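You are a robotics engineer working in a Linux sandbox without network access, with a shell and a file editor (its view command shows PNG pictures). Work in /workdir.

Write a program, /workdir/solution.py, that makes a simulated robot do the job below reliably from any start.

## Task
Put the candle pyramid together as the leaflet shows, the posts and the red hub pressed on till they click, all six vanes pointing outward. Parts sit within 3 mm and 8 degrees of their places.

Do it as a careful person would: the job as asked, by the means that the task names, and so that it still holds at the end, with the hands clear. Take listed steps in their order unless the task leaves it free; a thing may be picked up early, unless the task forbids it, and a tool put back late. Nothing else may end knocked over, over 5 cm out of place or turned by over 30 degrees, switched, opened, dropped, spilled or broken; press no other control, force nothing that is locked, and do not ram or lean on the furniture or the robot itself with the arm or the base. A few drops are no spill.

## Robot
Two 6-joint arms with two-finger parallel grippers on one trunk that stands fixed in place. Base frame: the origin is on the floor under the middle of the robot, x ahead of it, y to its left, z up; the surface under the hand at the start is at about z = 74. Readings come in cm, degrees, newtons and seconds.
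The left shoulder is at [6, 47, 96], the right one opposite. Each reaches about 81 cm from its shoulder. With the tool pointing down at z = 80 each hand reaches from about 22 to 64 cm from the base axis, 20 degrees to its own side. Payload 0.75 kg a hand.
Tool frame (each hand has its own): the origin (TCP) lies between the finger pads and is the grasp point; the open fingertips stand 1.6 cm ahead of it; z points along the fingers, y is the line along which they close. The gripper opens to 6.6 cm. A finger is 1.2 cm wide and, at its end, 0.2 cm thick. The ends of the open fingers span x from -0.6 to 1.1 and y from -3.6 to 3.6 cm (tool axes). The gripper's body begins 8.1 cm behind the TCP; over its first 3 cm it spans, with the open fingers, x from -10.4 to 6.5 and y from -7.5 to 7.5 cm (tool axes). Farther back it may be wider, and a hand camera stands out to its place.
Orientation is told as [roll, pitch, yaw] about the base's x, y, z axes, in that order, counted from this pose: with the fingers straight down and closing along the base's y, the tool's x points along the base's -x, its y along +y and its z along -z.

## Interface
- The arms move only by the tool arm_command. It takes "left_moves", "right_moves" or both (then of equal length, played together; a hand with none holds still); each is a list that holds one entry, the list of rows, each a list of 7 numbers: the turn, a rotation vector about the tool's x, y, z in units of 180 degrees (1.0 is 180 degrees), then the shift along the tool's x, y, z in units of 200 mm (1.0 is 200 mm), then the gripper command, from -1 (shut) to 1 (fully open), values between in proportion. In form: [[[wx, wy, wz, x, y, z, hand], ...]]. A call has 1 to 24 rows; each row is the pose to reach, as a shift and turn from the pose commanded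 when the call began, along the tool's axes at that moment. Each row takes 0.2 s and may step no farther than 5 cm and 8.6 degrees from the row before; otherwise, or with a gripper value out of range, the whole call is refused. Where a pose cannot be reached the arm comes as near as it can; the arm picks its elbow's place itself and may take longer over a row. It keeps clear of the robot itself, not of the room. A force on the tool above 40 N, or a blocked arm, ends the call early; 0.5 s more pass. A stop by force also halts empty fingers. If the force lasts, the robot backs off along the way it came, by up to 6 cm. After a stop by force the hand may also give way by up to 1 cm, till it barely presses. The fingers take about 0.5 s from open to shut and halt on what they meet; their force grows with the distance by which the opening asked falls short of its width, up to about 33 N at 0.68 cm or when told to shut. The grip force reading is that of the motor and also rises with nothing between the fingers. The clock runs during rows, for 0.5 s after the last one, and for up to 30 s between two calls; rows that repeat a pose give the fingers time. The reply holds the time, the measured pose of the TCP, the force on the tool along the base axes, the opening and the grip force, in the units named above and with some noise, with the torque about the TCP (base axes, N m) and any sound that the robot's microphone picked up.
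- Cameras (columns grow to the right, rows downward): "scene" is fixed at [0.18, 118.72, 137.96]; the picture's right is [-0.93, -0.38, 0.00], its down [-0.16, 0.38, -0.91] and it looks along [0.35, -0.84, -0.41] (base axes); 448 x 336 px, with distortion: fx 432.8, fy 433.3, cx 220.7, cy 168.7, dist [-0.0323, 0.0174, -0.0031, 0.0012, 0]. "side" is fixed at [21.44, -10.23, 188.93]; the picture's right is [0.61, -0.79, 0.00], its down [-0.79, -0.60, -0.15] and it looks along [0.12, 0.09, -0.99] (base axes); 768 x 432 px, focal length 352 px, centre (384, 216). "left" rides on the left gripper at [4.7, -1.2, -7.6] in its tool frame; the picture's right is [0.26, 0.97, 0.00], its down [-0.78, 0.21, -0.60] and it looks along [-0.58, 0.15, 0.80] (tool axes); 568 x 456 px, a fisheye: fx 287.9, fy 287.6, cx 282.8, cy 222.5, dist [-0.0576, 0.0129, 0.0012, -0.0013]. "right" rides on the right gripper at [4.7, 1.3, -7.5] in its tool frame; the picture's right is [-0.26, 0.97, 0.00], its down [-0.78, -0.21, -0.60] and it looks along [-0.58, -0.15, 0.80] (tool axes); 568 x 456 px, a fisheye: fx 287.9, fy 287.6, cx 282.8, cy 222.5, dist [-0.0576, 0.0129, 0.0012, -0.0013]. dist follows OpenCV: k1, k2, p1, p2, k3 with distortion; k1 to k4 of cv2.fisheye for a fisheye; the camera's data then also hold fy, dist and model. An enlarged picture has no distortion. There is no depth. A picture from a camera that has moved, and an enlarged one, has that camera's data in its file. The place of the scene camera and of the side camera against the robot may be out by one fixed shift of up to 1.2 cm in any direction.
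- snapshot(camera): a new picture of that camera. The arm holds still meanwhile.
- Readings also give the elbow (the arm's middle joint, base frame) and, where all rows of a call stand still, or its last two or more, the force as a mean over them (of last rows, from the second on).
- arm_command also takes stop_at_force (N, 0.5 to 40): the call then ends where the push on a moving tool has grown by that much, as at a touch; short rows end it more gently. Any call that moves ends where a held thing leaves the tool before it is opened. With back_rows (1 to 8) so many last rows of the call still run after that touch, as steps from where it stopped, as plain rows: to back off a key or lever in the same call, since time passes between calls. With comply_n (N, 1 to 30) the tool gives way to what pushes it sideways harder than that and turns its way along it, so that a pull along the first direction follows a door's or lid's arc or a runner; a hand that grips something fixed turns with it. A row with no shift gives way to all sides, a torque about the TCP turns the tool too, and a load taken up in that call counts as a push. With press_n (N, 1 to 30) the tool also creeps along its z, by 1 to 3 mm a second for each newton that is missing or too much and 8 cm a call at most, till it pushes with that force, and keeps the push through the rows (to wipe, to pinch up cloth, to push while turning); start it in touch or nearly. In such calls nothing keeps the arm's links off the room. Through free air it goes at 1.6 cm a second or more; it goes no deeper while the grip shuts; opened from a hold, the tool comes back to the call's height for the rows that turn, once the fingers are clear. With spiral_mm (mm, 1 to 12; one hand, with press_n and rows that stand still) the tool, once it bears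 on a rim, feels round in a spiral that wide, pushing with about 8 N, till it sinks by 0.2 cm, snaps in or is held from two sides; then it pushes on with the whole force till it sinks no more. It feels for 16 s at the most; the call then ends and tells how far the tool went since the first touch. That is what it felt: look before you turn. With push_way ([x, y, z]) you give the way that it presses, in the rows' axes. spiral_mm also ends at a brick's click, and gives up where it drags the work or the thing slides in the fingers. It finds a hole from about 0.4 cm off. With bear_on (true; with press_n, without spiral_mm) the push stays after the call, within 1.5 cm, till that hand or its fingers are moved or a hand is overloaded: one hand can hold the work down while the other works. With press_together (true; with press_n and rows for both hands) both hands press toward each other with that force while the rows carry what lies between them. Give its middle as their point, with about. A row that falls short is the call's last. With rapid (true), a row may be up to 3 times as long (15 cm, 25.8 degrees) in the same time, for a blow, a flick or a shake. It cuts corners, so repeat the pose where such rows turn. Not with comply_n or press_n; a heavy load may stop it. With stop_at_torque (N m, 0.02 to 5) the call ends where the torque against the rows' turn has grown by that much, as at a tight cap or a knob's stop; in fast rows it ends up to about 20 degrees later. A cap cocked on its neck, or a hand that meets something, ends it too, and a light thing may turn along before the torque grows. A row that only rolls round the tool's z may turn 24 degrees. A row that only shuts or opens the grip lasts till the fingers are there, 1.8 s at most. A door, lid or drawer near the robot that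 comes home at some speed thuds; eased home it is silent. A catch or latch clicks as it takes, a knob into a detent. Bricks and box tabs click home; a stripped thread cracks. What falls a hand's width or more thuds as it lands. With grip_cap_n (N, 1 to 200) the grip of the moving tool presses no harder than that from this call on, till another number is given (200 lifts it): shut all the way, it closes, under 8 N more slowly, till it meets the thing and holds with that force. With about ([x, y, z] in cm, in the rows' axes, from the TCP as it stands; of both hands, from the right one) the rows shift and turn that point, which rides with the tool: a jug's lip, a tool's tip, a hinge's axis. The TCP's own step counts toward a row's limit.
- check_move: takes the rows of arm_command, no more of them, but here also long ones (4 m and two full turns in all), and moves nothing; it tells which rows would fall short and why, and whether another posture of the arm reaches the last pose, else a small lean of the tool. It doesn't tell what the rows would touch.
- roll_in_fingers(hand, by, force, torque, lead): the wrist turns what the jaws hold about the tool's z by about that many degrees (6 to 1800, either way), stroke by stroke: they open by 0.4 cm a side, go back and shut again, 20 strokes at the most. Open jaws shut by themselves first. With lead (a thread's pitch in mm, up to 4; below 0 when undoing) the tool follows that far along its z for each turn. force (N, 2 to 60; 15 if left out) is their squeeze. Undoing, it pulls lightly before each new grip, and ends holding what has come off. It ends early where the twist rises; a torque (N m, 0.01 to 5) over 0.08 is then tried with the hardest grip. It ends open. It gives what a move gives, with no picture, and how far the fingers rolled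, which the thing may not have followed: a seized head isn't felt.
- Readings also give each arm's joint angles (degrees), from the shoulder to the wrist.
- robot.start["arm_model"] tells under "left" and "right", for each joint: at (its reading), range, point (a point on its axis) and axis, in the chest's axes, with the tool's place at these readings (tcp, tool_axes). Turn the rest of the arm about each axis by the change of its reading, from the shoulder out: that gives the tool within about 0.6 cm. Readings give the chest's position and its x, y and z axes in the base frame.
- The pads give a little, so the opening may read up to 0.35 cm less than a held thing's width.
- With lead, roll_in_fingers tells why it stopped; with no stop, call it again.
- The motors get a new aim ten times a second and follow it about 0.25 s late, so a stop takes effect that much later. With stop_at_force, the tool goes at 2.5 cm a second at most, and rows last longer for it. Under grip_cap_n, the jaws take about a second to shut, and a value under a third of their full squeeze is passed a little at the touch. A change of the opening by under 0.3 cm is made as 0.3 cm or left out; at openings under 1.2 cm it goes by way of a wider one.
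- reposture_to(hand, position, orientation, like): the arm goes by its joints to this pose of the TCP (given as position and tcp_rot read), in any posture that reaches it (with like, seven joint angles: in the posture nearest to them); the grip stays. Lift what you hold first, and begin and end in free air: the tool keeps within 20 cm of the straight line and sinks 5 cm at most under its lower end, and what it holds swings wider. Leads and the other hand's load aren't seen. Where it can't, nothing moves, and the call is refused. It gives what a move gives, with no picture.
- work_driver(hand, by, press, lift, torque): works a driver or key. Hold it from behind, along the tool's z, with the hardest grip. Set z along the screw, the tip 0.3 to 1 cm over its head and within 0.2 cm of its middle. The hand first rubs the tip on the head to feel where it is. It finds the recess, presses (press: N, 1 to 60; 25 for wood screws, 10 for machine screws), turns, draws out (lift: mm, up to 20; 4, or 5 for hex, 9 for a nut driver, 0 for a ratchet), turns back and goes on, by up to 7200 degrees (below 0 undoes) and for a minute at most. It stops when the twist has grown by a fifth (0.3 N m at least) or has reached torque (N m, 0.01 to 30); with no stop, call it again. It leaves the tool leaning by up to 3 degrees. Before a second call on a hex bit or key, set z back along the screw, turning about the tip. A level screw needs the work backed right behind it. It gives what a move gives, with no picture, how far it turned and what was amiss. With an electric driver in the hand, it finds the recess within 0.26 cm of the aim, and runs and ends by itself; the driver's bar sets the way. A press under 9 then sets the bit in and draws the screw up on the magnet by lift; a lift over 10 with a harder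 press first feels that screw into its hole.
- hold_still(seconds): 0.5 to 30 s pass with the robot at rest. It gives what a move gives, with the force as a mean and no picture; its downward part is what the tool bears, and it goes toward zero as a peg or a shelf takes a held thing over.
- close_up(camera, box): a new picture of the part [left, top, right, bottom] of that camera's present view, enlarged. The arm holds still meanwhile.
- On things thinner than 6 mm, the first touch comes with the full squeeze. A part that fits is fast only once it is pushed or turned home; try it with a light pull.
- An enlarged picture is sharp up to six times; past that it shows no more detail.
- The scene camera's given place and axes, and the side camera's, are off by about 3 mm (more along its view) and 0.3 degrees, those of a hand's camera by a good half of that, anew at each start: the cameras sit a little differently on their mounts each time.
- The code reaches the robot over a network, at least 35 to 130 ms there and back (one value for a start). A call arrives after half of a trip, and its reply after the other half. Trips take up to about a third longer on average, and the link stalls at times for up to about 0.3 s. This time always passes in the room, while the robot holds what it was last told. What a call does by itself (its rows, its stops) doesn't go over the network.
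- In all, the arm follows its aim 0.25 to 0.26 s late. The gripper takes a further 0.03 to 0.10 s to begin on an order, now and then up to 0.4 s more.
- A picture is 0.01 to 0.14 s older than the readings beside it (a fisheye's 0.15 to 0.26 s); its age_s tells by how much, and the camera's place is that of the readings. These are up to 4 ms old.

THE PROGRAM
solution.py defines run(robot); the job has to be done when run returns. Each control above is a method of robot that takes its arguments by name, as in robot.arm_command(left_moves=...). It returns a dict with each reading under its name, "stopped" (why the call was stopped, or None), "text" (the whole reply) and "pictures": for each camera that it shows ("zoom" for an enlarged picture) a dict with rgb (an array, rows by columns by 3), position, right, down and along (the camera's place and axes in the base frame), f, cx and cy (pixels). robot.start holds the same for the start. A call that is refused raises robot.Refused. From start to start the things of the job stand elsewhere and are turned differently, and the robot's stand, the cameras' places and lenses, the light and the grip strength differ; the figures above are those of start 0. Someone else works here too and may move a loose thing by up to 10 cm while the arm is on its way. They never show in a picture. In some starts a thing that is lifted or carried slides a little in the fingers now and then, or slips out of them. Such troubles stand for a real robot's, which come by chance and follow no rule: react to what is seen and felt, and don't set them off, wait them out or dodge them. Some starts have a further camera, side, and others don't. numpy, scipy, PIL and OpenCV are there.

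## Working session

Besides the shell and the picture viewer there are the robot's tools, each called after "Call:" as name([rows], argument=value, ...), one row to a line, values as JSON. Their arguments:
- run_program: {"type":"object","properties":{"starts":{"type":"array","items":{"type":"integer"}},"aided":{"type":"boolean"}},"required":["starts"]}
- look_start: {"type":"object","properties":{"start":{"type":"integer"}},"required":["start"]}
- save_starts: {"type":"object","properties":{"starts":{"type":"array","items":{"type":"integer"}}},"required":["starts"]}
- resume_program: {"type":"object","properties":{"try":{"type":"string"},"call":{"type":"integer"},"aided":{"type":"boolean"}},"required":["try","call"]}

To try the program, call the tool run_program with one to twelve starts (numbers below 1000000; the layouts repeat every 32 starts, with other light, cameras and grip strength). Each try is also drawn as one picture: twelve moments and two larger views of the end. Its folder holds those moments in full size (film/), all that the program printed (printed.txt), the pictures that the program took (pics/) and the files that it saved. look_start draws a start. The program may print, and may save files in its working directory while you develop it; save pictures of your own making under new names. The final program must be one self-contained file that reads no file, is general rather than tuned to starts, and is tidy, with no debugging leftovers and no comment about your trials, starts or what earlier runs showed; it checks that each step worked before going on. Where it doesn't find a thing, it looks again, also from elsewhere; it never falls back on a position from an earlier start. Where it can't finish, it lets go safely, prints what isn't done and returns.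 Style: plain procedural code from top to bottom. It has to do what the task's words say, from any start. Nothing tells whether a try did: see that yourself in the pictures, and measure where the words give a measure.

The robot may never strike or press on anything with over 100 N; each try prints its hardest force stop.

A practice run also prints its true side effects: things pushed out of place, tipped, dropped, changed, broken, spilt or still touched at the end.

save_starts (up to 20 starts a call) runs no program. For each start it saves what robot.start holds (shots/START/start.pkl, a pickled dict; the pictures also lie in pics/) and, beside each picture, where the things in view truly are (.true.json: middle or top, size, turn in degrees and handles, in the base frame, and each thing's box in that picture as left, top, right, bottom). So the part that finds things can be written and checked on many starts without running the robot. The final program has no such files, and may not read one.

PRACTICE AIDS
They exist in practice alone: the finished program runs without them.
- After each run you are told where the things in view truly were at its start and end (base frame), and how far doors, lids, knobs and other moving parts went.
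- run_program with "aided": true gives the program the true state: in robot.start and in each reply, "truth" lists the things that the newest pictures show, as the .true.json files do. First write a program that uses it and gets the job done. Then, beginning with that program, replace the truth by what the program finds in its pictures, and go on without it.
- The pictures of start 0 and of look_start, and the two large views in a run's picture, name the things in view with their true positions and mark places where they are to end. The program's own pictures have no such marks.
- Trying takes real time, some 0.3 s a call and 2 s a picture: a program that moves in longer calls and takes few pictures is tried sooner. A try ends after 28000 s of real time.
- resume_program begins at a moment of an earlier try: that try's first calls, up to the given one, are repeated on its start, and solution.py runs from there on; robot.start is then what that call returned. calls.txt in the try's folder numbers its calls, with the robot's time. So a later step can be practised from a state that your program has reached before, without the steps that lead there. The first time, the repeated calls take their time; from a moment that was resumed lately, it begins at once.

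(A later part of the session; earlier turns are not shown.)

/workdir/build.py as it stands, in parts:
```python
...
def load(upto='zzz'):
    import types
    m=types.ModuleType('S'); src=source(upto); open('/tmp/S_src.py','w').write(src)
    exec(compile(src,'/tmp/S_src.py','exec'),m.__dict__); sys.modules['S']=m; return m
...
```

```bash
cd /workdir; grep -v ' fit \| seat \| amiss \|push ' runs/030_start0/printed.txt | cut -c1-170 | head -170
```

```text
[74 128s] tune_by_base [46.29  4.29 76.31] table 73.91 [ 1.29  0.16 -0.11 -2.43  1.04  0.06 -0.82 -0.16  0.44  2.8  -0.98 -1.66] (8s)
[74 128s] take_stock True views 34  (34s)
   base [46.3  4.3 76.3] [0. 0. 1.]
   leaflet [68.5  5.  74. ] [-0.  0.  1.]
   wide rack [37.6 22.3 73.9] [-0. -0.  1.]
   wide rack [35.7 36.5 73.9] [-0.  0.  1.]
   wide rack [ 33.5 -31.9  73.9] [-0.  0.  1.]
   long rack [ 52.  -14.1  73.9] [-0. -0.  1.]
   long rack [ 52.  -28.6  74. ] [-0. -0.  1.]
   turntable [54.8 23.4 75.7] [-0. -0.  1.]
   tree [40.1 27.8 74.9] [ 0. -0.  1.]
   tree [29.2 32.2 74.9] [0.01 0.   1.  ]
   tree [40.6 40.5 74.8] [0.02 0.02 1.  ]
   post [35.7 41.8 75.6] [ 0. -0.  1.]
   post [35.7 36.2 75.7] [0. 0. 1.]
   post [35.8 30.8 75.7] [-0. -0.  1.]
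   crown [53.3 41.2 73.9] [-0. -0.  1.]
   hub [ 28.4 -15.4  74. ] [ 0. -0.  1.]
   vane [ 48.3 -17.4  74.6] [-0.43 -0.88  0.21]
   vane [ 48.6 -36.5  74.6] [ 0.96 -0.02  0.27]
   vane [ 62.1 -24.7  74.6] [0.53 0.81 0.26]
   vane [ 50.  -25.4  75.3] [ 0.51 -0.22  0.83]
   vane [ 34.7 -42.4  74.6] [0.79 0.55 0.27]
   vane [ 69.1 -34.8  74.6] [ 0.96 -0.01  0.28]
   candle [ 33.5 -37.2  74.6] [ 0.02 -0.    1.  ]
   candle [ 33.6 -26.2  74.6] [-0.01  0.01  1.  ]
   candle [ 33.6 -31.7  74.6] [-0.  0.  1.]
[74 128s] surveyed; MB 629
[74 128s] next_way == turntable cost 0.0 pick by 0 left tilt 14 w0.5/0.5 at [55. 23.] (0s)
[81 163s] pick turntable True open [0.37, 6.6] clicks 0 (27s)
[82 163s] next_way == turntable cost 0.0 place by 0 tilt 13 (0s)
[100 185s] sits_well turntable True (2s)
[100 185s] place turntable True open [1.77, 6.6] clicks 0 (32s)
[100 185s] next_way == tree cost 1.0 pick by 0 left tilt 56 w2.3/2.3 at [41. 40.] (1s)
[108 201s] pick tree True open [2.11, 6.6] clicks 0 (22s)
[109 201s] next_way == tree cost 0.1 place by 0 tilt 57 (0s)
[126 224s] sits_well tree True (2s)
[126 224s] place tree True open [3.5, 6.6] clicks 0 (41s)
[126 224s] next_way == tree cost 2.0 pick by 0 left tilt 34 w1.7/1.7 at [29. 32.] (3s)
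[134 244s] pick tree True open [1.64, 6.6] clicks 0 (22s)
[135 244s] next_way == tree cost 0.5 place by 0 tilt 38 (0s)
[154 271s] sits_well tree True (2s)
[154 271s] place tree True open [3.01, 6.6] clicks 0 (43s)
[154 271s] next_way == tree cost 2.5 pick by 0 left tilt 45 w2.3/2.3 at [40. 28.] (2s)
[161 284s] pick tree True open [2.2, 6.6] clicks 0 (15s)
[162 284s] next_way == tree cost 1.5 place by 0 tilt 47 (0s)
[181 313s] sits_well tree True (2s)
[181 313s] place tree True open [3.6, 6.6] clicks 0 (46s)
[181 313s] next_way == post cost 3.5 pick by 0 left tilt 24 w1.8/1.8 at [36. 36.] (6s)
[191 336s] pick post True open [1.64, 6.6] clicks 0 (26s)
[192 336s] next_way == post cost 2.0 place by 0 tilt 23 (0s)
   [219] arm_command STOP=None ['heard: snap']
[223 378s] sits_well post True (2s)
[223 378s] place post True open [3.04, 6.6] clicks 1 (72s)
[223 378s] next_way == post cost 0.0 pick by 0 left tilt 0 w1.6/1.6 at [36. 31.] (0s)
[230 392s] pick post True open [1.36, 6.6] clicks 1 (22s)
[231 392s] next_way == post cost 0.0 place by 0 tilt 0 (0s)
   [248] arm_command STOP=None ['heard: snap']
[252 420s] sits_well post True (2s)
[252 420s] place post True open [2.76, 6.6] clicks 2 (47s)
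[252 420s] next_way == post cost 1.6 pick by 0 left tilt 14 w1.6/1.6 at [36. 42.] (0s)
[259 436s] pick post True open [1.36, 6.6] clicks 2 (22s)
[260 436s] next_way == post cost 1.7 place by 0 tilt 12 (0s)
   [301] arm_command STOP=None ['heard: snap']
[305 502s] sits_well post True (2s)
[305 502s] place post True open [2.73, 6.6] clicks 3 (112s)
[305 502s] next_way == crown cost 0.9 pick by 0 left tilt 10 w2.4/2.4 at [53. 41.] (0s)
[312 516s] pick crown True open [2.08, 6.6] clicks 3 (17s)
[313 516s] next_way == crown cost 0.0 place by 0 tilt 9 (0s)
[337 547s] sits_well crown True (2s)
[337 547s] place crown True open [3.47, 6.6] clicks 3 (45s)
[337 547s] next_way == hub cost 2.7 pick by 0 left tilt 24 w2.2/2.2 at [ 28. -15.] (0s)
[346 562s] pick hub True open [2.05, 6.6] clicks 3 (19s)
[347 562s] next_way == hub cost 0.8 place by 0 tilt 23 (0s)
   [372] arm_command STOP=None ['heard: snap']
[376 598s] sits_well hub True (2s)
[376 598s] place hub True open [3.44, 6.6] clicks 4 (70s)
[376 598s] next_way == vane cost 4.4 pick by 0 right tilt 47 w0.2/0.2 at [ 35. -42.] (1s)
[381 609s] pick vane False open [3.44, 2.29] clicks 4 (12s)
[393 635s] take_stock True views 4  (2s)
[393 635s] look_for_lost parts 25 (32s)
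[393 635s] next_way == vane cost 4.0 pick by 0 right tilt 42 w0.2/0.2 at [ 35. -42.] (1s)
[406 657s] pick vane True open [3.44, 0.09] clicks 4 (27s)
[407 657s] next_way == vane cost 3.8 pass by 0 w1.2 (0s)
[423 685s] hand_over vane True open [1.08, 1.67] clicks 4 (43s)
[424 685s] next_way == vane cost 0.9 place by 0 tilt 29 (0s)
[444 712s] sits_well vane True (2s)
[444 712s] place vane True open [2.48, 6.57] clicks 4 (51s)
[444 712s] next_way == vane cost 4.3 pick by 0 right tilt 34 w1.9/1.2 at [ 50. -25.] (1s)
[451 723s] pick vane True open [2.48, 1.08] clicks 4 (17s)
[452 723s] next_way == vane cost 7.2 pass by 0 w0.2 (0s)
[466 748s] hand_over vane True open [0.09, 2.48] clicks 4 (36s)
[467 748s] next_way == vane cost 4.0 pass by 0 w1.2 (0s)
[477 767s] hand_over vane True open [1.67, 1.08] clicks 4 (26s)
[478 767s] next_way == vane cost 4.0 place by -60 tilt 29 (0s)
[490 789s] swing hub -60 True (38s)
[491 789s] next_way == vane cost 1.4 place by 0 tilt 29 (0s)
[510 817s] sits_well vane True (2s)
[510 817s] place vane True open [6.6, 2.48] clicks 4 (52s)
[510 817s] next_way == vane cost 4.3 pick by 0 right tilt 46 w0.2/0.2 at [ 49. -36.] (1s)
[521 835s] pick vane True open [6.6, 0.09] clicks 4 (21s)
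[522 835s] next_way == vane cost 3.8 pass by 0 w1.2 (0s)
[526 844s] follow: fell short [ 0.43 -0.06  0.64 -5.92  0.91  6.39]
[526 844s] go failed left [-60.66  11.23  98.39 -59.69   9.15 115.03] [-73.52  30.1  106.94 -18.82 -34.77  78.83]
[526 844s] hand_over vane False open [3.19, 0.09] clicks 4 (11s)
[527 844s] next_way == vane cost 3.9 pass by 0 w1.2 (0s)
[540 871s] hand_over vane True open [1.08, 1.67] clicks 4 (41s)
[541 871s] next_way == vane cost 0.7 place by 0 tilt 30 (0s)
[562 900s] sits_well vane True (2s)
[562 900s] place vane True open [2.48, 6.57] clicks 4 (67s)
[562 900s] next_way == vane cost 5.4 pick by 0 right tilt 32 w0.8/0.2 at [ 69. -35.] (1s)
[569 913s] pick vane True open [2.48, 0.09] clicks 4 (17s)
[570 913s] next_way == vane cost 4.3 pass by 0 w1.2 (0s)
[588 953s] hand_over vane True open [1.08, 1.67] clicks 4 (66s)
[589 953s] next_way == vane cost 1.1 place by 0 tilt 30 (0s)
[611 987s] sits_well vane True (2s)
[611 987s] place vane True open [2.48, 6.57] clicks 4 (51s)
[611 987s] next_way == vane cost 8.4 pick by 60 right tilt 49 w0.2/0.2 at [ 62. -25.] (2s)
[624 1017s] swing hub 60 True (45s)
[624 1017s] next_way == vane cost 6.1 pick by 0 right tilt 49 w0.2/0.2 at [ 62. -25.] (1s)
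[633 1033s] pick vane True open [2.42, 0.09] clicks 4 (19s)
[634 1033s] next_way == vane cost 4.4 pass by 0 w1.2 (0s)
[643 1053s] hand_over vane True open [1.12, 1.67] clicks 4 (28s)
[644 1053s] next_way == vane cost 1.0 place by 0 tilt 30 (0s)
[686 1105s] sits_well vane True (2s)
[686 1105s] place vane True open [2.48, 6.6] clicks 4 (109s)
[686 1105s] next_way == vane cost 13.6 pick by 120 right tilt 27 w0.7/0.2 at [ 48. -17.] (2s)
[699 1135s] swing hub 120 True (58s)
[699 1135s] next_way == vane cost 10.1 pick by 0 right tilt 27 w0.7/0.2 at [ 48. -17.] (2s)
[709 1152s] pick vane True open [2.42, 0.09] clicks 4 (24s)
[710 1152s] next_way == vane cost 4.5 pass by 0 w1.2 (0s)
[722 1175s] hand_over vane True open [1.08, 1.67] clicks 4 (33s)
[723 1175s] next_way == vane cost 7.8 pass by 0 w0.2 (1s)
[736 1200s] hand_over vane True open [2.48, 0.09] clicks 4 (40s)
[737 1200s] next_way == vane cost 4.4 pass by 0 w1.2 (0s)
[752 1229s] hand_over vane True open [1.08, 1.67] clicks 4 (50s)
[753 1229s] next_way == vane cost 0.5 place by 0 tilt 29 (0s)
[774 1256s] sits_well vane True (2s)
[774 1256s] place vane True open [2.48, 6.57] clicks 4 (67s)
[774 1256s] next_way == candle cost 1.0 pick by 0 right tilt 74 w1.4/1.4 at [ 34. -37.] (1s)
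[784 1274s] pick candle True open [2.48, 1.12] clicks 4 (27s)
[785 1274s] next_way == candle cost 0.4 place by 0 tilt 73 (0s)
[805 1300s] sits_well candle False (2s)
[805 1300s] place candle False open [2.48, 2.51] clicks 4 (70s)
[805 1300s] next_way == candle cost 1.4 pick by 0 right tilt 75 w1.4/1.4 at [50. -4.] (1s)
[812 1311s] pick candle True open [2.48, 1.08] clicks 4 (18s)
[813 1311s] next_way == candle cost 1.4 place by 0 tilt 74 (0s)
[829 1330s] sits_well candle False (2s)
[829 1330s] place candle False open [2.48, 2.48] clicks 4 (45s)
[829 1330s] next_way == candle cost 2.4 pick by 0 right tilt 75 w1.4/1.4 at [50. -4.] (3s)
[836 1343s] pick candle True open [2.48, 1.21] clicks 4 (16s)
[837 1343s] next_way == candle cost 2.3 place by 0 tilt 73 (0s)
[913 1432s] place candle False open [6.6, 1.02] clicks 4 (260s)
[914 1432s] next_way == candle NO WAY (0s)
[920 1449s] set_down True (19s)
[930 1469s] take_stock True views 4  (0s)
[930 1469s] look_for_lost parts 25 (25s)
[930 1469s] next_way == candle cost 4.4 pick by 0 right tilt 64 w1.4/1.4 at [ 33. -26.] (9s)
[938 1496s] pick candle True open [6.6, 1.24] clicks 4 (32s)
[939 1496s] next_way == candle cost 3.8 place by 0 tilt 63 (0s)
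[961 1532s] sits_well candle False (2s)
[961 1532s] place candle False open [6.6, 2.64] clicks 4 (71s)
[961 1532s] next_way == candle cost 0.5 pick by 0 left tilt 75 w1.4/1.4 at [37.  5.] (1s)
[974 1557s] pick candle True open [1.05, 2.64] clicks 4 (35s)
[975 1557s] next_way == candle cost 0.5 place by 0 tilt 74 (0s)
[995 1580s] sits_well candle False (2s)
[995 1580s] place candle False open [2.42, 2.64] clicks 4 (53s)
[995 1580s] next_way == candle cost 1.3 pick by 0 left tilt 75 w1.4/1.4 at [38.  5.] (1s)
[1002 1591s] pick candle True open [1.05, 2.64] clicks 4 (18s)
[1003 1591s] next_way == candle cost 1.5 place by 0 tilt 74 (0s)
```

View /workdir/runs/030_start0/film.png

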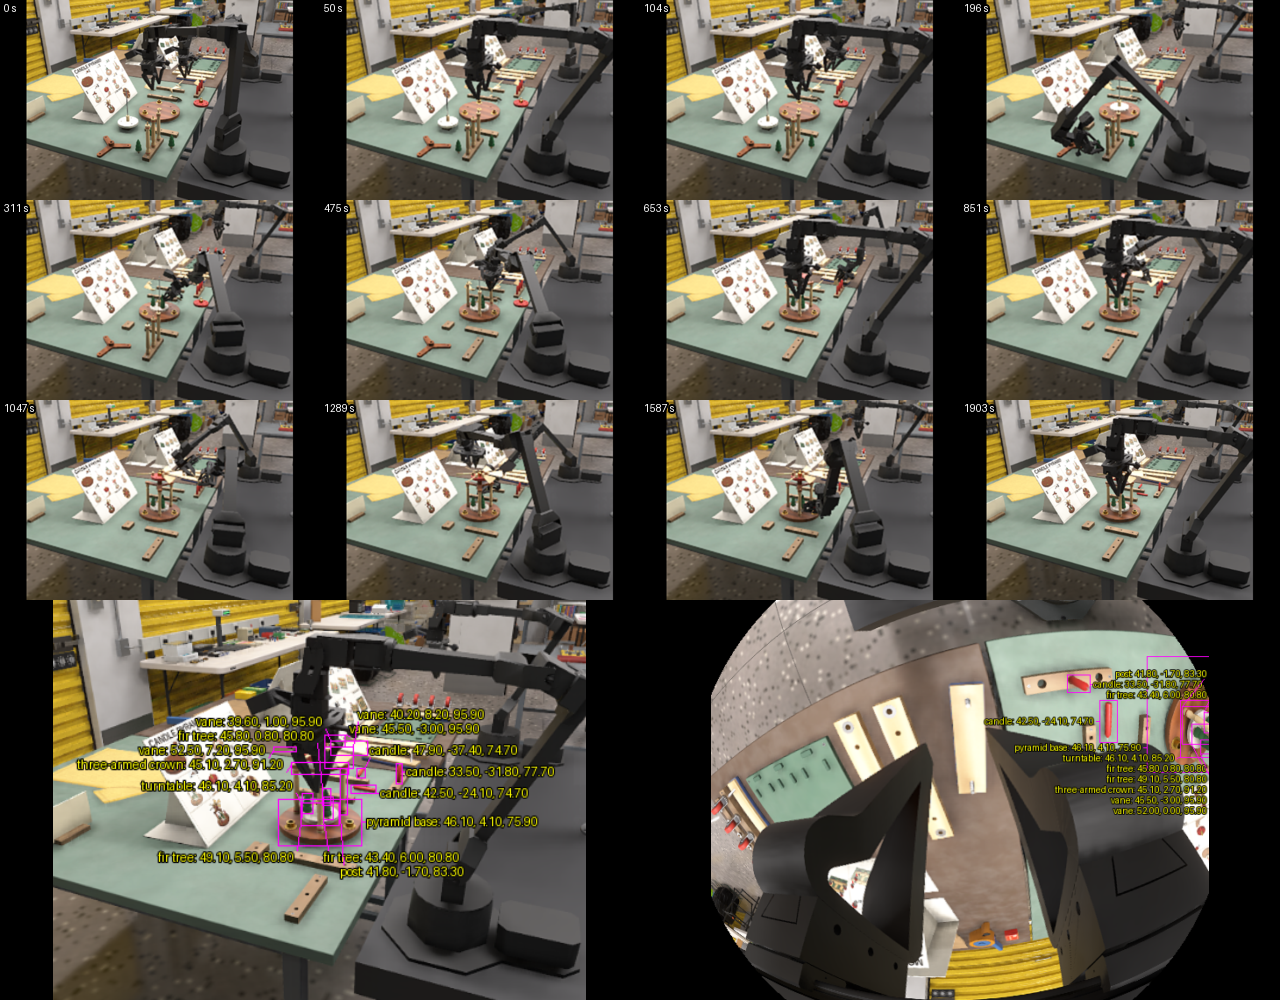

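```bash
cd /workdir && ls -l --time-style=full-iso runs/030_start0 | awk '{print $7,$9}' | grep ck_ | sort | sed -n '1p;8p;20p;40p;$p'; ls -l --time-style=full-iso runs/030_start*/printed.txt runs/030_start*/film.png | awk '{print $7,$9}'; python3 - <<'E'
import json
d=json.load(open('/workdir/shots/0/pics/000_side.true.json')) if __import__('os').path.exists('/workdir/shots/0/pics/000_side.true.json') else None
import glob
f=glob.glob('/workdir/shots/0/**/*.true.json',recursive=True); print(f)
d=json.load(open(f[0]))
for t in (d if isinstance(d,list) else d.get('things',d)):
    if 'candle' in str(t): print(t)
E
grep -n 'candle' runs/030_start0/printed.txt | sed -n '1,40p' | cut -c1-150
```

```text
00:00:00.000000000 runs/030_start0/film.png
01:31:00.790354568 runs/030_start0/printed.txt
00:00:00.000000000 runs/030_start1/film.png
01:05:42.031358048 runs/030_start1/printed.txt
00:00:00.000000000 runs/030_start3/film.png
01:27:14.186622329 runs/030_start3/printed.txt
00:00:00.000000000 runs/030_start5/film.png
01:02:25.336599313 runs/030_start5/printed.txt
['/workdir/shots/0/pics/000_side.true.json', '/workdir/shots/0/pics/000_scene.true.json', '/workdir/shots/0/pics/000_right.true.json', '/workdir/shots/0/pics/000_left.true.json']
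{'name': 'candle', 'centre': [33.5, -26.3, 77.7], 'size': [1.4, 1.4, 7.3], 'yaw': -90.0, 'tilt': 0, 'foot_top_z': [74.0, 81.3], 'box': [445, 264, 453, 268]}
{'name': 'candle', 'centre': [33.5, -31.8, 77.7], 'size': [1.4, 1.4, 7.3], 'yaw': -90.0, 'tilt': 0, 'foot_top_z': [74.0, 81.3], 'box': [459, 274, 467, 279]}
{'name': 'candle', 'centre': [33.5, -37.3, 77.7], 'size': [1.4, 1.4, 7.3], 'yaw': -90.0, 'tilt': 0, 'foot_top_z': [74.0, 81.3], 'box': [473, 285, 482, 291]}
25:   candle [ 33.5 -37.2  74.6] [ 0.02 -0.    1.  ]
26:   candle [ 33.6 -26.2  74.6] [-0.01  0.01  1.  ]
27:   candle [ 33.6 -31.7  74.6] [-0.  0.  1.]
177:[393 635s]   d82 fit candle r 0.89 n236 turn [-0.3 -1.   0. ] shift [-0.01  0.07  0.02] 0.1s
178:[393 635s]   d83 fit candle r 0.89 n235 turn [-0.4  1.3 -0. ] shift [-0.03 -0.01  0.05] 0.1s
179:[393 635s]   d84 fit candle r 0.89 n232 turn [ 0.   0.3 -0. ] shift [-0.04  0.06 -0.  ] 0.1s
324:[774 1256s] next_way == candle cost 1.0 pick by 0 right tilt 74 w1.4/1.4 at [ 34. -37.] (1s)
325:[779 1266s]   d183 fit candle r 0.89 n59 turn [-0.3  0.1 -0. ] shift [-0.08 -0.32 -0.08] 0.1s
326:[781 1268s]   d184 fit candle r 0.81 n119 turn [-1.   0.5 -0. ] shift [0.06 0.16 0.05] 0.0s
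327:[784 1274s] pick candle True open [2.48, 1.12] clicks 4 (27s)
328:[785 1274s]   d185 fit candle r 0.59 n52 turn [1.7 0.2 0. ] shift [-0.1  -0.18 -0.03] 0.1s
329:[785 1274s] next_way == candle cost 0.4 place by 0 tilt 73 (0s)
330:[787 1278s]   d186 seat candle 0.50/152 [ -2.  38. 422.] [ 1.8 -0.2  0. ]
331:[789 1280s]   d187 seat candle 0.50/158 [  0.  12. 226.] [ 0.8 -1.3  0. ]
332:[799 1292s]   d188 amiss candle 0.49/142 0.82/37 [ 5. 15. 71.] [ 1.7 -2.4 -0. ]
333:[805 1300s]   d189 amiss candle 0.58/211 0.91/61 [16. 34. 75.] [ 0.6 -0.3  0. ]
334:[805 1300s] sits_well candle False (2s)
335:[805 1300s] place candle False open [2.48, 2.51] clicks 4 (70s)
336:[805 1300s] next_way == candle cost 1.4 pick by 0 right tilt 75 w1.4/1.4 at [50. -4.] (1s)
337:[807 1303s]   d190 fit candle r 0.88 n63 turn [-1.3  0.8  0. ] shift [-0.17 -0.3  -0.05] 0.0s
338:[809 1305s]   d191 fit candle r 0.88 n126 turn [ 0.4 -0.6  0. ] shift [0.03 0.02 0.  ] 0.0s
339:[812 1311s] pick candle True open [2.48, 1.08] clicks 4 (18s)
340:[813 1311s]   d192 fit candle r 0.67 n48 turn [0.5 0.3 0. ] shift [-0.01  0.    0.04] 0.0s
341:[813 1311s] next_way == candle cost 1.4 place by 0 tilt 74 (0s)
342:[815 1313s]   d193 seat candle 0.47/172 [-26.  14. 380.] [ 0.3  0.2 -0. ]
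343:[817 1315s]   d194 seat candle 0.53/147 [  6.  10. 244.] [ 0.1 -0.3 -0. ]
344:[823 1322s]   d195 amiss candle 0.42/146 0.77/32 [-1.  4. 76.] [ 0.2 -0.1 -0. ]
345:[829 1330s]   d196 amiss candle 0.57/211 0.91/63 [18. 39. 78.] [ 0.9 -0.3  0. ]
346:[829 1330s] sits_well candle False (2s)
347:[829 1330s] place candle False open [2.48, 2.48] clicks 4 (45s)
348:[829 1330s] next_way == candle cost 2.4 pick by 0 right tilt 75 w1.4/1.4 at [50. -4.] (3s)
349:[831 1335s]   d197 fit candle r 0.88 n61 turn [-0.8  0.1 -0. ] shift [-0.13 -0.25 -0.06] 0.0s
350:[833 1337s]   d198 fit candle r 0.83 n122 turn [-0.1  0.6 -0. ] shift [-0.05 -0.12 -0.04] 0.0s
351:[836 1343s] pick candle True open [2.48, 1.21] clicks 4 (16s)
352:[837 1343s]   d199 fit candle r 0.69 n60 turn [ 1.2 -1.9 -0. ] shift [ 0.05  0.05 -0.06] 0.0s
353:[837 1343s] next_way == candle cost 2.3 place by 0 tilt 73 (0s)
354:[839 1346s]   d200 seat candle 0.49/166 [-13.  20. 392.] [ 1.2 -0.1 -0. ]
355:[841 1348s]   d201 seat candle 0.52/160 [ 18.   5. 241.] [ 0.7 -0.8 -0. ]
356:[850 1358s]   d202 amiss candle 0.50/155 0.68/63 [ 31.   7. 181.] [ 0.3 -2.1 -0. ]
357:[852 1360s]   d203 seat candle 0.49/179 [-26. -28. 204.] [-0.  -0.4  0. ]
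```

```bash
cd /workdir && for s in 1 3; do echo "--- $s"; sed -n '28,400p' runs/030_start$s/printed.txt | grep -v 'fit \(vane\|candle\|post\|tree\|crown\|hub\)' | cut -c1-150 | head -48; done
```

```text
--- 1
[75 125s] surveyed; MB 630
[75 125s] next_way == turntable cost 0.0 pick by 0 left tilt 76 w0.5/0.5 at [57. 18.] (0s)
[79 156s]   d1 fit turntable l 0.68 n240 turn [ -3.7  -0.  -10.8] shift [-0.17  0.1  -0.13] 0.1s
[81 158s]   d2 fit turntable l 0.63 n411 turn [-0.6  0.  -1.5] shift [ 0.01  0.   -0.  ] 0.1s
[85 165s] pick turntable True open [0.13, 6.59] clicks 0 (30s)
[86 165s]   d3 fit turntable l 0.58 n71 turn [-0.4  0.2  0.1] shift [ 0.13 -0.14  0.06] 0.1s
[86 165s] next_way == turntable cost 0.0 place by 0 tilt 94 (0s)
[88 168s]   d4 seat NOT SEEN turntable 0.00/0
[88 168s] place turntable False open [0.13, 6.59] clicks 0 (6s)
[89 168s]   d5 fit turntable l 0.39 n66 turn [-0.3 -1.1  0. ] shift [ 0.05  0.34 -0.17] 0.1s
[100 190s]   d6 fit base r 0.76 n2081 turn [-0.  -0.  -0.1] shift [ 1.05  0.43 -0.08] 0.8s
[100 190s]   d7 fit base r 0.76 n2081 turn [0. 0. 0.] shift [ 0.  0. -0.] 0.2s
[100 190s] take_stock True views 4  (0s)
[100 190s] look_for_lost parts 25 (38s)
[100 190s] next_way == turntable cost 1.0 place by 0 tilt 94 (0s)
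[105 203s]   d16 seat NOT SEEN turntable 0.00/0
[105 203s] place turntable False open [0.08, 6.59] clicks 0 (20s)
[106 203s]   d17 fit turntable l 0.36 n64 turn [ 0.1 -1.   0. ] shift [-0.05  0.09  0.  ] 0.1s
[123 232s]   d18 fit base r 0.75 n2045 turn [-0.1 -0.   0.1] shift [0.98 0.11 0.04] 1.0s
[123 232s]   d19 fit base r 0.75 n2045 turn [-0. -0. -0.] shift [ 0. -0.  0.] 0.3s
[123 232s] take_stock True views 4  (0s)
[123 232s] look_for_lost parts 25 (48s)
[123 232s] next_way == turntable cost 2.0 place by 0 tilt 93 (0s)
[127 241s]   d23 seat NOT SEEN turntable 0.00/0
[127 241s] place turntable False open [0.08, 6.59] clicks 0 (12s)
[128 241s]   d24 fit turntable l 0.36 n63 turn [ 0.3 -0.3 -0. ] shift [-0.04  0.1   0.01] 0.1s
[139 261s]   d25 fit base r 0.77 n2142 turn [ 0.1 -0.1 -0.1] shift [ 1.06  0.11 -0.03] 0.8s
[139 261s]   d26 fit base r 0.77 n2142 turn [ 0. -0.  0.] shift [ 0. -0. -0.] 0.2s
[139 261s] take_stock True views 4  (0s)
[139 261s] look_for_lost parts 25 (32s)
[139 261s] next_way == turntable cost 3.0 place by 0 tilt 93 (0s)
[144 274s]   d31 seat NOT SEEN turntable 0.00/0
[144 274s] place turntable False open [0.08, 6.59] clicks 0 (21s)
[145 274s]   d32 fit turntable l 0.34 n63 turn [ 0.8  0.2 -0. ] shift [-0.02  0.06  0.01] 0.1s
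[156 297s]   d33 fit base r 0.71 n2112 turn [ 0.  -0.3 -0.1] shift [0.78 0.72 0.01] 1.3s
[156 297s]   d34 fit base r 0.71 n2112 turn [-0. -0. -0.] shift [-0.  0.  0.] 0.3s
[156 297s] take_stock True views 4  (0s)
[156 297s] look_for_lost parts 25 (35s)
[156 297s] next_way == turntable cost 4.0 place by 0 tilt 94 (0s)
[161 311s]   d39 seat NOT SEEN turntable 0.00/0
[161 311s] place turntable False open [0.08, 6.59] clicks 0 (18s)
[162 311s]   d40 fit turntable l 0.35 n63 turn [ 0.5  0.2 -0. ] shift [-0.03  0.08  0.01] 0.1s
[174 335s]   d41 fit base r 0.81 n2234 turn [-0.2  0.4  0.1] shift [-0.14  1.   -0.01] 0.9s
[174 335s]   d42 fit base r 0.81 n2234 turn [-0.  0. -0.] shift [0. 0. 0.] 0.3s
[174 335s] take_stock True views 4  (0s)
[174 335s] look_for_lost parts 25 (39s)
[174 335s] next_way == turntable cost 3.8 pass by 0 w1.6 (0s)
[182 358s]   d53 fit turntable r 0.20 n330 turn [ 46.2  10.7 -13.3] shift [ 0.   -0.28 -0.4 ] 0.2s
--- 3
[75 127s] surveyed; MB 631
[77 160s]   d1 fit base r 0.78 n315 turn [ 0.   0.2 -0.1] shift [ 0.   -0.03  0.07] 0.2s
[79 162s]   d2 fit base r 0.77 n596 turn [ 0.1  0.1 -0. ] shift [ 0.01 -0.    0.05] 0.1s
[87 176s]   d3 fit base r 0.27 n298 turn [0.1 0.3 1.2] shift [-0.07 -0.07  0.03] 0.2s
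[87 176s] swing base -45 True (43s)
[87 176s] next_way == turntable cost 2.1 pick by 0 left tilt 84 w0.5/0.5 at [60.  8.] (0s)
[91 184s]   d4 fit turntable l 0.67 n191 turn [-0.1  0.1 -0. ] shift [-0.11  0.09  0.24] 0.1s
[93 186s]   d5 fit turntable l 0.62 n438 turn [0.1 0.  0. ] shift [ 0.  0. -0.] 0.1s
[96 192s] pick turntable True open [0.1, 3.43] clicks 0 (22s)
[97 192s]   d6 fit turntable l 0.48 n133 turn [-0.8 -0.3  0. ] shift [ 0.14 -0.11  0.02] 0.1s
[97 192s] next_way == turntable cost 2.0 place by 0 tilt 84 (0s)
[100 200s]   d7 seat NOT SEEN turntable 0.00/0
[100 200s] place turntable False open [0.1, 3.43] clicks 0 (12s)
[101 200s]   d8 fit turntable l 0.39 n136 turn [-0.1 -0.2 -0. ] shift [ 0.04 -0.02 -0.14] 0.1s
[113 222s]   d9 fit base r 0.74 n2138 turn [ 0.1  0.2 16.3] shift [0.96 0.65 0.02] 0.9s
[113 222s]   d10 fit base r 0.74 n2138 turn [ 0. -0. -0.] shift [ 0. -0. -0.] 0.2s
[113 222s] take_stock True views 4  (0s)
[113 222s] look_for_lost parts 25 (38s)
[113 222s] next_way == turntable cost 1.5 place by 0 tilt 83 (0s)
   [114] arm_command STOP=stopped in row 4 (left hand): the held thing left the tool; the commanded pose is now the measured one ['heard: thud', 'stop
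[114 226s] follow: stopped in row 4 (left hand): the held thing left the tool; the commanded pose is now the measured one [ 32.9  -44.76  28.03   6.76
[114 226s] go failed left [ -2.13 -14.12 106.11  -2.21  74.79   6.76] [-50.56  51.83  64.88 -12.31 -20.97  11.01]
[114 226s] place turntable False open [0.0, 6.6] clicks 0 (5s)
[115 226s]   d13 fit turntable l 0.17 n138 turn [-1.9 -4.8  2.7] shift [-0.01 -0.04 -0.03] 0.1s
[126 262s] take_stock False views 4 leaf wide wide wide long long turn? tree tree tree post post post crow hub vane vane vane vane vane vane cand cand
[152 315s]   d14 fit base l 0.52 n831 turn [ 0.7 -0.9  0. ] shift [-0.06 -0.12 -0.07] 0.3s
[152 315s] take_stock False views 16 leaf wide wide wide long long turn? tree tree tree post post post crow hub vane vane vane vane vane vane cand can
[206 424s]   d32 fit base r 0.73 n2859 turn [ 0.2 -0.1  0. ] shift [ 0.07  0.14 -0.08] 0.4s
[206 424s] take_stock False views 36 leaf wide wide wide long long turn? tree tree tree post post post crow hub vane vane vane vane vane vane cand can
[206 424s] look_for_lost parts 24 (252s)
[252 523s]   d50 fit base r 0.70 n2935 turn [ 0.1 -0.3 -0.1] shift [ 0.03 -0.05 -0.08] 0.5s
[252 523s] take_stock False views 20 leaf wide wide wide long long tree tree tree post post post crow hub vane vane vane vane vane vane cand cand cand
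[252 523s] look_for_lost parts 24 (125s)
[299 616s]   d68 fit base l 0.64 n3010 turn [ 0.3 -0.3  0.1] shift [-0.07  0.02 -0.04] 0.5s
[299 616s] take_stock False views 20 leaf wide wide wide long long tree tree tree post post post crow hub vane vane vane vane vane vane cand cand cand
[299 616s] look_for_lost parts 24 (120s)
[354 719s]   d86 fit base r 0.70 n3127 turn [ 0.3 -0.3 -0.1] shift [ 0.05  0.01 -0.03] 0.5s
[354 719s] take_stock False views 20 leaf wide wide wide long long tree tree tree post post post crow hub vane vane vane vane vane vane cand cand cand
[354 719s] look_for_lost parts 24 (120s)
[400 813s]   d104 fit base l 0.69 n2754 turn [ 0.2 -0.3  0.1] shift [-0.03 -0.03 -0.03] 0.4s
[400 813s] take_stock False views 20 leaf wide wide wide long long tree tree tree post post post crow hub vane vane vane vane vane vane cand cand cand
[400 813s] look_for_lost parts 24 (109s)
[448 901s]   d122 fit base l 0.73 n2853 turn [ 0.2 -0.2 -0.1] shift [ 0.    0.03 -0.02] 0.6s
[448 901s] take_stock False views 20 leaf wide wide wide long long tree tree tree post post post crow hub vane vane vane vane vane vane cand cand cand
[448 901s] look_for_lost parts 24 (120s)
[498 997s]   d140 fit base l 0.74 n2786 turn [ 0.1 -0.2 -0. ] shift [ 0.01  0.01 -0.05] 0.3s
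[498 997s] take_stock False views 20 leaf wide wide wide long long tree tree tree post post post crow hub vane vane vane vane vane vane cand cand cand
[498 997s] look_for_lost parts 24 (111s)
```

```bash
cd /workdir && grep -n 'STOP' runs/030_start3/printed.txt | cut -c1-420; sed -n '28,400p' runs/030_start5/printed.txt | grep -v ' fit \|push ' | cut -c1-260 | head -130
```

```text
49:   [114] arm_command STOP=stopped in row 4 (left hand): the held thing left the tool; the commanded pose is now the measured one ['heard: thud', 'stopped in row 4 (left hand): the held thing left the tool; the commanded pose is now the measured one']
[74 125s] surveyed; MB 628
[74 125s] next_way == turntable cost 0.0 pick by 0 left tilt 25 w0.5/0.5 at [55. 23.] (0s)
[82 159s] pick turntable True open [0.38, 6.6] clicks 0 (24s)
[83 159s] next_way == turntable cost 0.0 place by 0 tilt 23 (0s)
[85 162s]   d4 seat turntable 0.75/321 [-29.  -5. 366.] [ 0.5  0.  -0. ]
[87 164s]   d5 seat turntable 0.75/313 [ 37.  14. 243.] [-0.2 -0.2  0. ]
[94 172s]   d6 amiss turntable 0.75/342 0.79/316 [ 4. -2. 90.] [ 0.5  0.4 -0. ]
[100 180s]   d7 amiss turntable 0.73/609 0.72/390 [ 2. -1. -2.] [-0.1 -0.1  0. ]
[100 180s] sits_well turntable True (1s)
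[100 180s] place turntable True open [1.77, 6.6] clicks 0 (30s)
[100 180s] next_way == tree cost 0.5 pick by 0 left tilt 64 w2.3/2.3 at [30. -1.] (1s)
[109 196s] pick tree True open [2.02, 6.6] clicks 0 (23s)
[110 196s] next_way == tree cost 0.0 place by 0 tilt 65 (0s)
[112 200s]   d11 seat tree 0.72/260 [ -7.  23. 316.] [ 0.5 -0.3  0. ]
[114 202s]   d12 seat tree 0.65/267 [ 12.  -5. 208.] [-0.1 -0.4  0. ]
[119 207s]   d13 amiss tree 0.54/254 0.42/87 [ 9. -1. 41.] [-0.8 -1.1  0. ]
[125 216s]   d14 amiss tree 0.60/388 0.75/98 [ 16. -10.  -1.] [-0.5 -1.   0. ]
[125 216s] sits_well tree True (2s)
[125 216s] place tree True open [3.42, 6.6] clicks 0 (38s)
[125 216s] next_way == tree cost 2.3 pick by 0 left tilt 45 w2.3/2.3 at [41. 31.] (2s)
[134 233s] pick tree True open [2.15, 6.6] clicks 0 (23s)
[135 233s] next_way == tree cost 0.9 place by 0 tilt 47 (0s)
[137 237s]   d18 seat tree 0.75/226 [-40. -20. 335.] [-0.2 -0.3  0. ]
[139 239s]   d19 seat tree 0.70/222 [ 37.  20. 210.] [ 0.1 -0.4  0. ]
[145 246s]   d20 amiss tree 0.64/157 0.65/101 [-2. -5. 29.] [-1.5 -0.9  0. ]
[151 254s]   d21 amiss tree 0.69/308 0.80/99 [  4. -18.  -3.] [-1.5 -0.4  0. ]
[151 254s] sits_well tree True (2s)
[151 254s] place tree True open [3.55, 6.6] clicks 0 (34s)
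[151 254s] next_way == tree cost 6.0 pick by -90 left tilt 23 w2.3/2.3 at [46. 18.] (2s)
[162 280s] swing turntable -90 True (34s)
[162 280s] next_way == tree cost 3.8 pick by 0 left tilt 16 w2.3/2.3 at [46. 18.] (1s)
[169 292s] pick tree True open [2.15, 6.6] clicks 0 (14s)
[170 292s] next_way == tree cost 0.6 place by 0 tilt 84 (0s)
[174 300s]   d28 seat tree 0.68/440 [ -4.  -2. 322.] [-0.5 -0.5  0. ]
[176 302s]   d29 seat tree 0.66/372 [ -2.  -9. 193.] [-0.2  0.2 -0. ]
[182 309s]   d30 amiss tree 0.64/307 0.28/86 [ 7. -7. 47.] [ 0.5  1.5 -0. ]
[188 318s]   d31 amiss tree 0.55/427 0.61/88 [ 21. -16.   9.] [-0.1  0.1 -0. ]
[188 318s] sits_well tree True (2s)
[188 318s] place tree True open [3.55, 6.6] clicks 0 (41s)
[188 318s] next_way == post cost 3.4 pick by 0 left tilt 64 w1.6/1.6 at [36. 36.] (5s)
[195 337s] pick post True open [1.3, 6.6] clicks 0 (20s)
[196 337s] next_way == post cost 3.1 place by 0 tilt 65 (0s)
[199 345s]   d35 seat post 0.83/85 [-53. -32. 360.] [ 0.6  1.  -0. ]
[201 347s]   d36 seat post 0.85/102 [ 24.  19. 250.] [ 0.1  0.3 -0. ]
[207 354s]   d37 amiss post 0.78/30 0.55/130 [ 9. -3. 54.] [-0.3 -0.1  0. ]
   [211] arm_command STOP=None ['heard: snap']
[215 368s]   d38 amiss post 0.68/357 0.61/205 [ 2. -1.  8.] [ 0.1 -0.  -0. ]
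[215 368s] sits_well post True (2s)
[215 368s] place post True open [2.65, 6.6] clicks 1 (59s)
[215 368s] next_way == post cost 2.2 pick by 0 left tilt 24 w1.8/1.8 at [36. 42.] (1s)
[225 384s] pick post True open [1.4, 6.6] clicks 1 (20s)
[226 384s] next_way == post cost 1.5 place by 0 tilt 24 (0s)
[228 390s]   d42 seat post 0.67/508 [-23.  18. 370.] [ 0.6  0.2 -0. ]
[230 392s]   d43 seat post 0.68/495 [  9.   1. 225.] [-0.   0.2 -0. ]
[236 398s]   d44 amiss post 0.67/475 0.59/177 [ 3. -2. 86.] [ 0.1  0.1 -0. ]
   [241] arm_command STOP=None ['heard: snap']
[245 413s]   d45 amiss post 0.69/466 0.67/201 [  5.  -8. -12.] [ 0.2  0.5 -0. ]
[245 413s] sits_well post True (2s)
[245 413s] place post True open [2.8, 6.6] clicks 2 (52s)
[245 413s] next_way == post cost 0.0 pick by 0 left tilt 0 w1.6/1.6 at [36. 31.] (0s)
[252 429s] pick post True open [1.35, 6.6] clicks 2 (20s)
[253 429s] next_way == post cost 0.1 place by 0 tilt 1 (0s)
[255 431s]   d49 seat post 0.68/127 [  9. -22. 394.] [-0.1 -2.  -0. ]
[257 434s]   d50 seat post 0.69/120 [  4.  14. 252.] [0.  0.1 0. ]
[264 442s]   d51 amiss post 0.70/115 0.46/146 [ 7. -4. 58.] [-0.7 -0.2 -0. ]
   [270] arm_command STOP=None ['heard: snap']
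[274 457s]   d52 amiss post 0.61/241 0.53/190 [21. -6. -0.] [-0.2 -0.8 -0. ]
[274 457s] sits_well post True (2s)
[274 457s] place post True open [2.73, 6.6] clicks 3 (47s)
[274 457s] next_way == crown cost 0.7 pick by 0 left tilt 9 w2.4/2.4 at [55. 37.] (0s)
[281 470s] pick crown True open [2.08, 6.6] clicks 3 (16s)
[282 470s] next_way == crown cost 0.0 place by 0 tilt 9 (0s)
[284 475s]   d56 seat crown 0.65/282 [-29. -28. 768.] [-0.1  0.1 -0.2]
[286 477s]   d57 seat crown 0.64/277 [ 17.  17. 632.] [ 0.3 -0.   0.1]
[295 487s]   d58 seat crown 0.63/246 [ -2.   5. 221.] [-0.2 -0.5  0.1]
[300 493s]   d59 amiss crown 0.63/239 0.73/183 [-3.  2. 86.] [-1.  -1.2  0. ]
   [303] arm_command STOP=None ['heard: pop']
   [304] arm_command STOP=None ['heard: snap']
[306 502s]   d60 amiss crown 0.62/329 0.75/274 [ 1. -1.  1.] [-0.4 -0.1  0. ]
[306 502s] sits_well crown True (2s)
[306 502s] place crown True open [3.48, 6.6] clicks 3 (52s)
[306 502s] next_way == hub cost 3.2 pick by 0 right tilt 44 w2.2/2.2 at [ 32. -16.] (0s)
[313 516s] pick hub True open [3.48, 2.05] clicks 3 (17s)
[314 516s] next_way == hub cost 2.3 place by 0 tilt 45 (0s)
[320 534s]   d65 seat hub 0.67/468 [-29.   6. 338.] [-0.4 -0.1  0. ]
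[323 537s]   d67 seat hub 0.66/465 [-14. -10. 190.] [-0.5  0.4  0. ]
[331 547s]   d68 amiss hub 0.68/429 0.77/287 [  2. -10.  46.] [-1.1  0.9  0. ]
[335 552s]   d69 amiss hub 0.67/407 0.76/286 [ -8. -10.   2.] [-0.4 -0.2  0. ]
[337 554s]   d70 amiss hub 0.67/405 0.76/286 [-12. -14.   2.] [-0.4 -0.5  0. ]
   [338] arm_command STOP=None ['heard: snap']
[342 563s]   d71 amiss hub 0.68/404 0.76/320 [-7.  2. -8.] [-0.5 -0.1  0. ]
[342 563s] sits_well hub True (2s)
[342 563s] place hub True open [6.58, 3.45] clicks 4 (81s)
[342 563s] next_way == vane cost 2.7 pick by 0 right tilt 31 w1.2/1.2 at [ 59. -29.] (1s)
[350 580s] pick vane True open [6.58, 1.07] clicks 4 (17s)
[351 580s] next_way == vane cost 0.9 place by 0 tilt 30 (0s)
[355 586s]   d76 seat vane 0.84/314 [  1.  11. 360.] [-0.4 -0.7  1.2]
[358 588s]   d78 seat vane 0.85/310 [  0.  11. 180.] [-0.1 -0.6  0.2]
[367 599s]   d79 amiss NOT SEEN vane 0.82/299 0.21/113
[370 601s]   d81 seat vane 0.84/314 [ 14.   4. 222.] [ 0.5 -1.  -0.5]
[375 606s]   d82 amiss NOT SEEN vane 0.81/304 0.19/112
[378 608s]   d84 seat vane 0.85/314 [ 14.   7. 223.] [-0.3 -0.5 -0.3]
[384 615s]   d85 amiss NOT SEEN vane 0.82/293 0.22/96
[387 617s]   d87 seat vane 0.85/314 [ 15.  21. 231.] [-0.1 -0.4  0.2]
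[393 624s]   d88 amiss NOT SEEN vane 0.81/297 0.21/108
[396 626s]   d90 seat vane 0.86/314 [ 14.  10. 240.] [ 0.5 -0.5 -0.5]
[405 636s]   d91 amiss NOT SEEN vane 0.83/302 0.19/107
[408 638s]   d93 seat vane 0.86/315 [  6.  -5. 228.] [-0.4  0.  -0.3]
[413 644s]   d94 amiss NOT SEEN vane 0.82/302 0.19/99
[414 646s] place vane False open [6.58, 1.07] clicks 4 (115s)
[415 646s] next_way == vane cost 1.8 place by 0 tilt 31 (0s)
[420 655s]   d97 seat vane 0.84/312 [-12.  12. 320.] [ 0.1 -0.   0.1]
[423 657s]   d99 seat vane 0.82/313 [-17. -23. 237.] [0.3 1.9 0.4]
[429 664s]   d100 amiss vane 0.80/295 0.48/91 [-13. -26.  43.] [0.9 1.5 0.7]
[435 673s]   d101 amiss vane 0.75/327 0.61/176 [ 13. -27.  -7.] [ 2.5  1.1 -1.5]
[435 673s] sits_well vane True (2s)
[435 673s] place vane True open [6.58, 2.48] clicks 4 (51s)
[435 673s] next_way == vane cost 3.4 pick by 0 right tilt 46 w1.2/1.2 at [ 52. -14.] (0s)
[445 690s] pick vane True open [6.58, 1.1] clicks 4 (18s)
[446 690s] next_way == vane cost 1.0 place by 0 tilt 45 (0s)
[452 706s]   d106 seat vane 0.74/282 [ -7. -30. 363.] [-1.  -1.4 -0.6]
[455 708s]   d108 seat vane 0.74/276 [ -6.  16. 203.] [-0.1  1.6  0.2]
[463 718s]   d109 amiss vane 0.69/245 0.59/59 [ 0.  2. 20.] [-0.6  2.3  0.2]
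[469 726s]   d110 amiss vane 0.63/294 0.59/162 [-3. -9.  4.] [-1.1 -2.7 -0.1]
[469 726s] sits_well vane True (2s)
[469 726s] place vane True open [6.58, 2.48] clicks 4 (69s)
[469 726s] next_way == vane cost 5.3 pick by -30 right tilt 46 w1.2/1.2 at [ 45. -14.] (1s)
[481 755s] swing hub -30 True (39s)
[481 755s] next_way == vane cost 3.3 pick by 0 right tilt 46 w1.2/1.2 at [ 45. -14.] (0s)
[488 768s] pick vane True open [2.42, 1.1] clicks 4 (14s)
```

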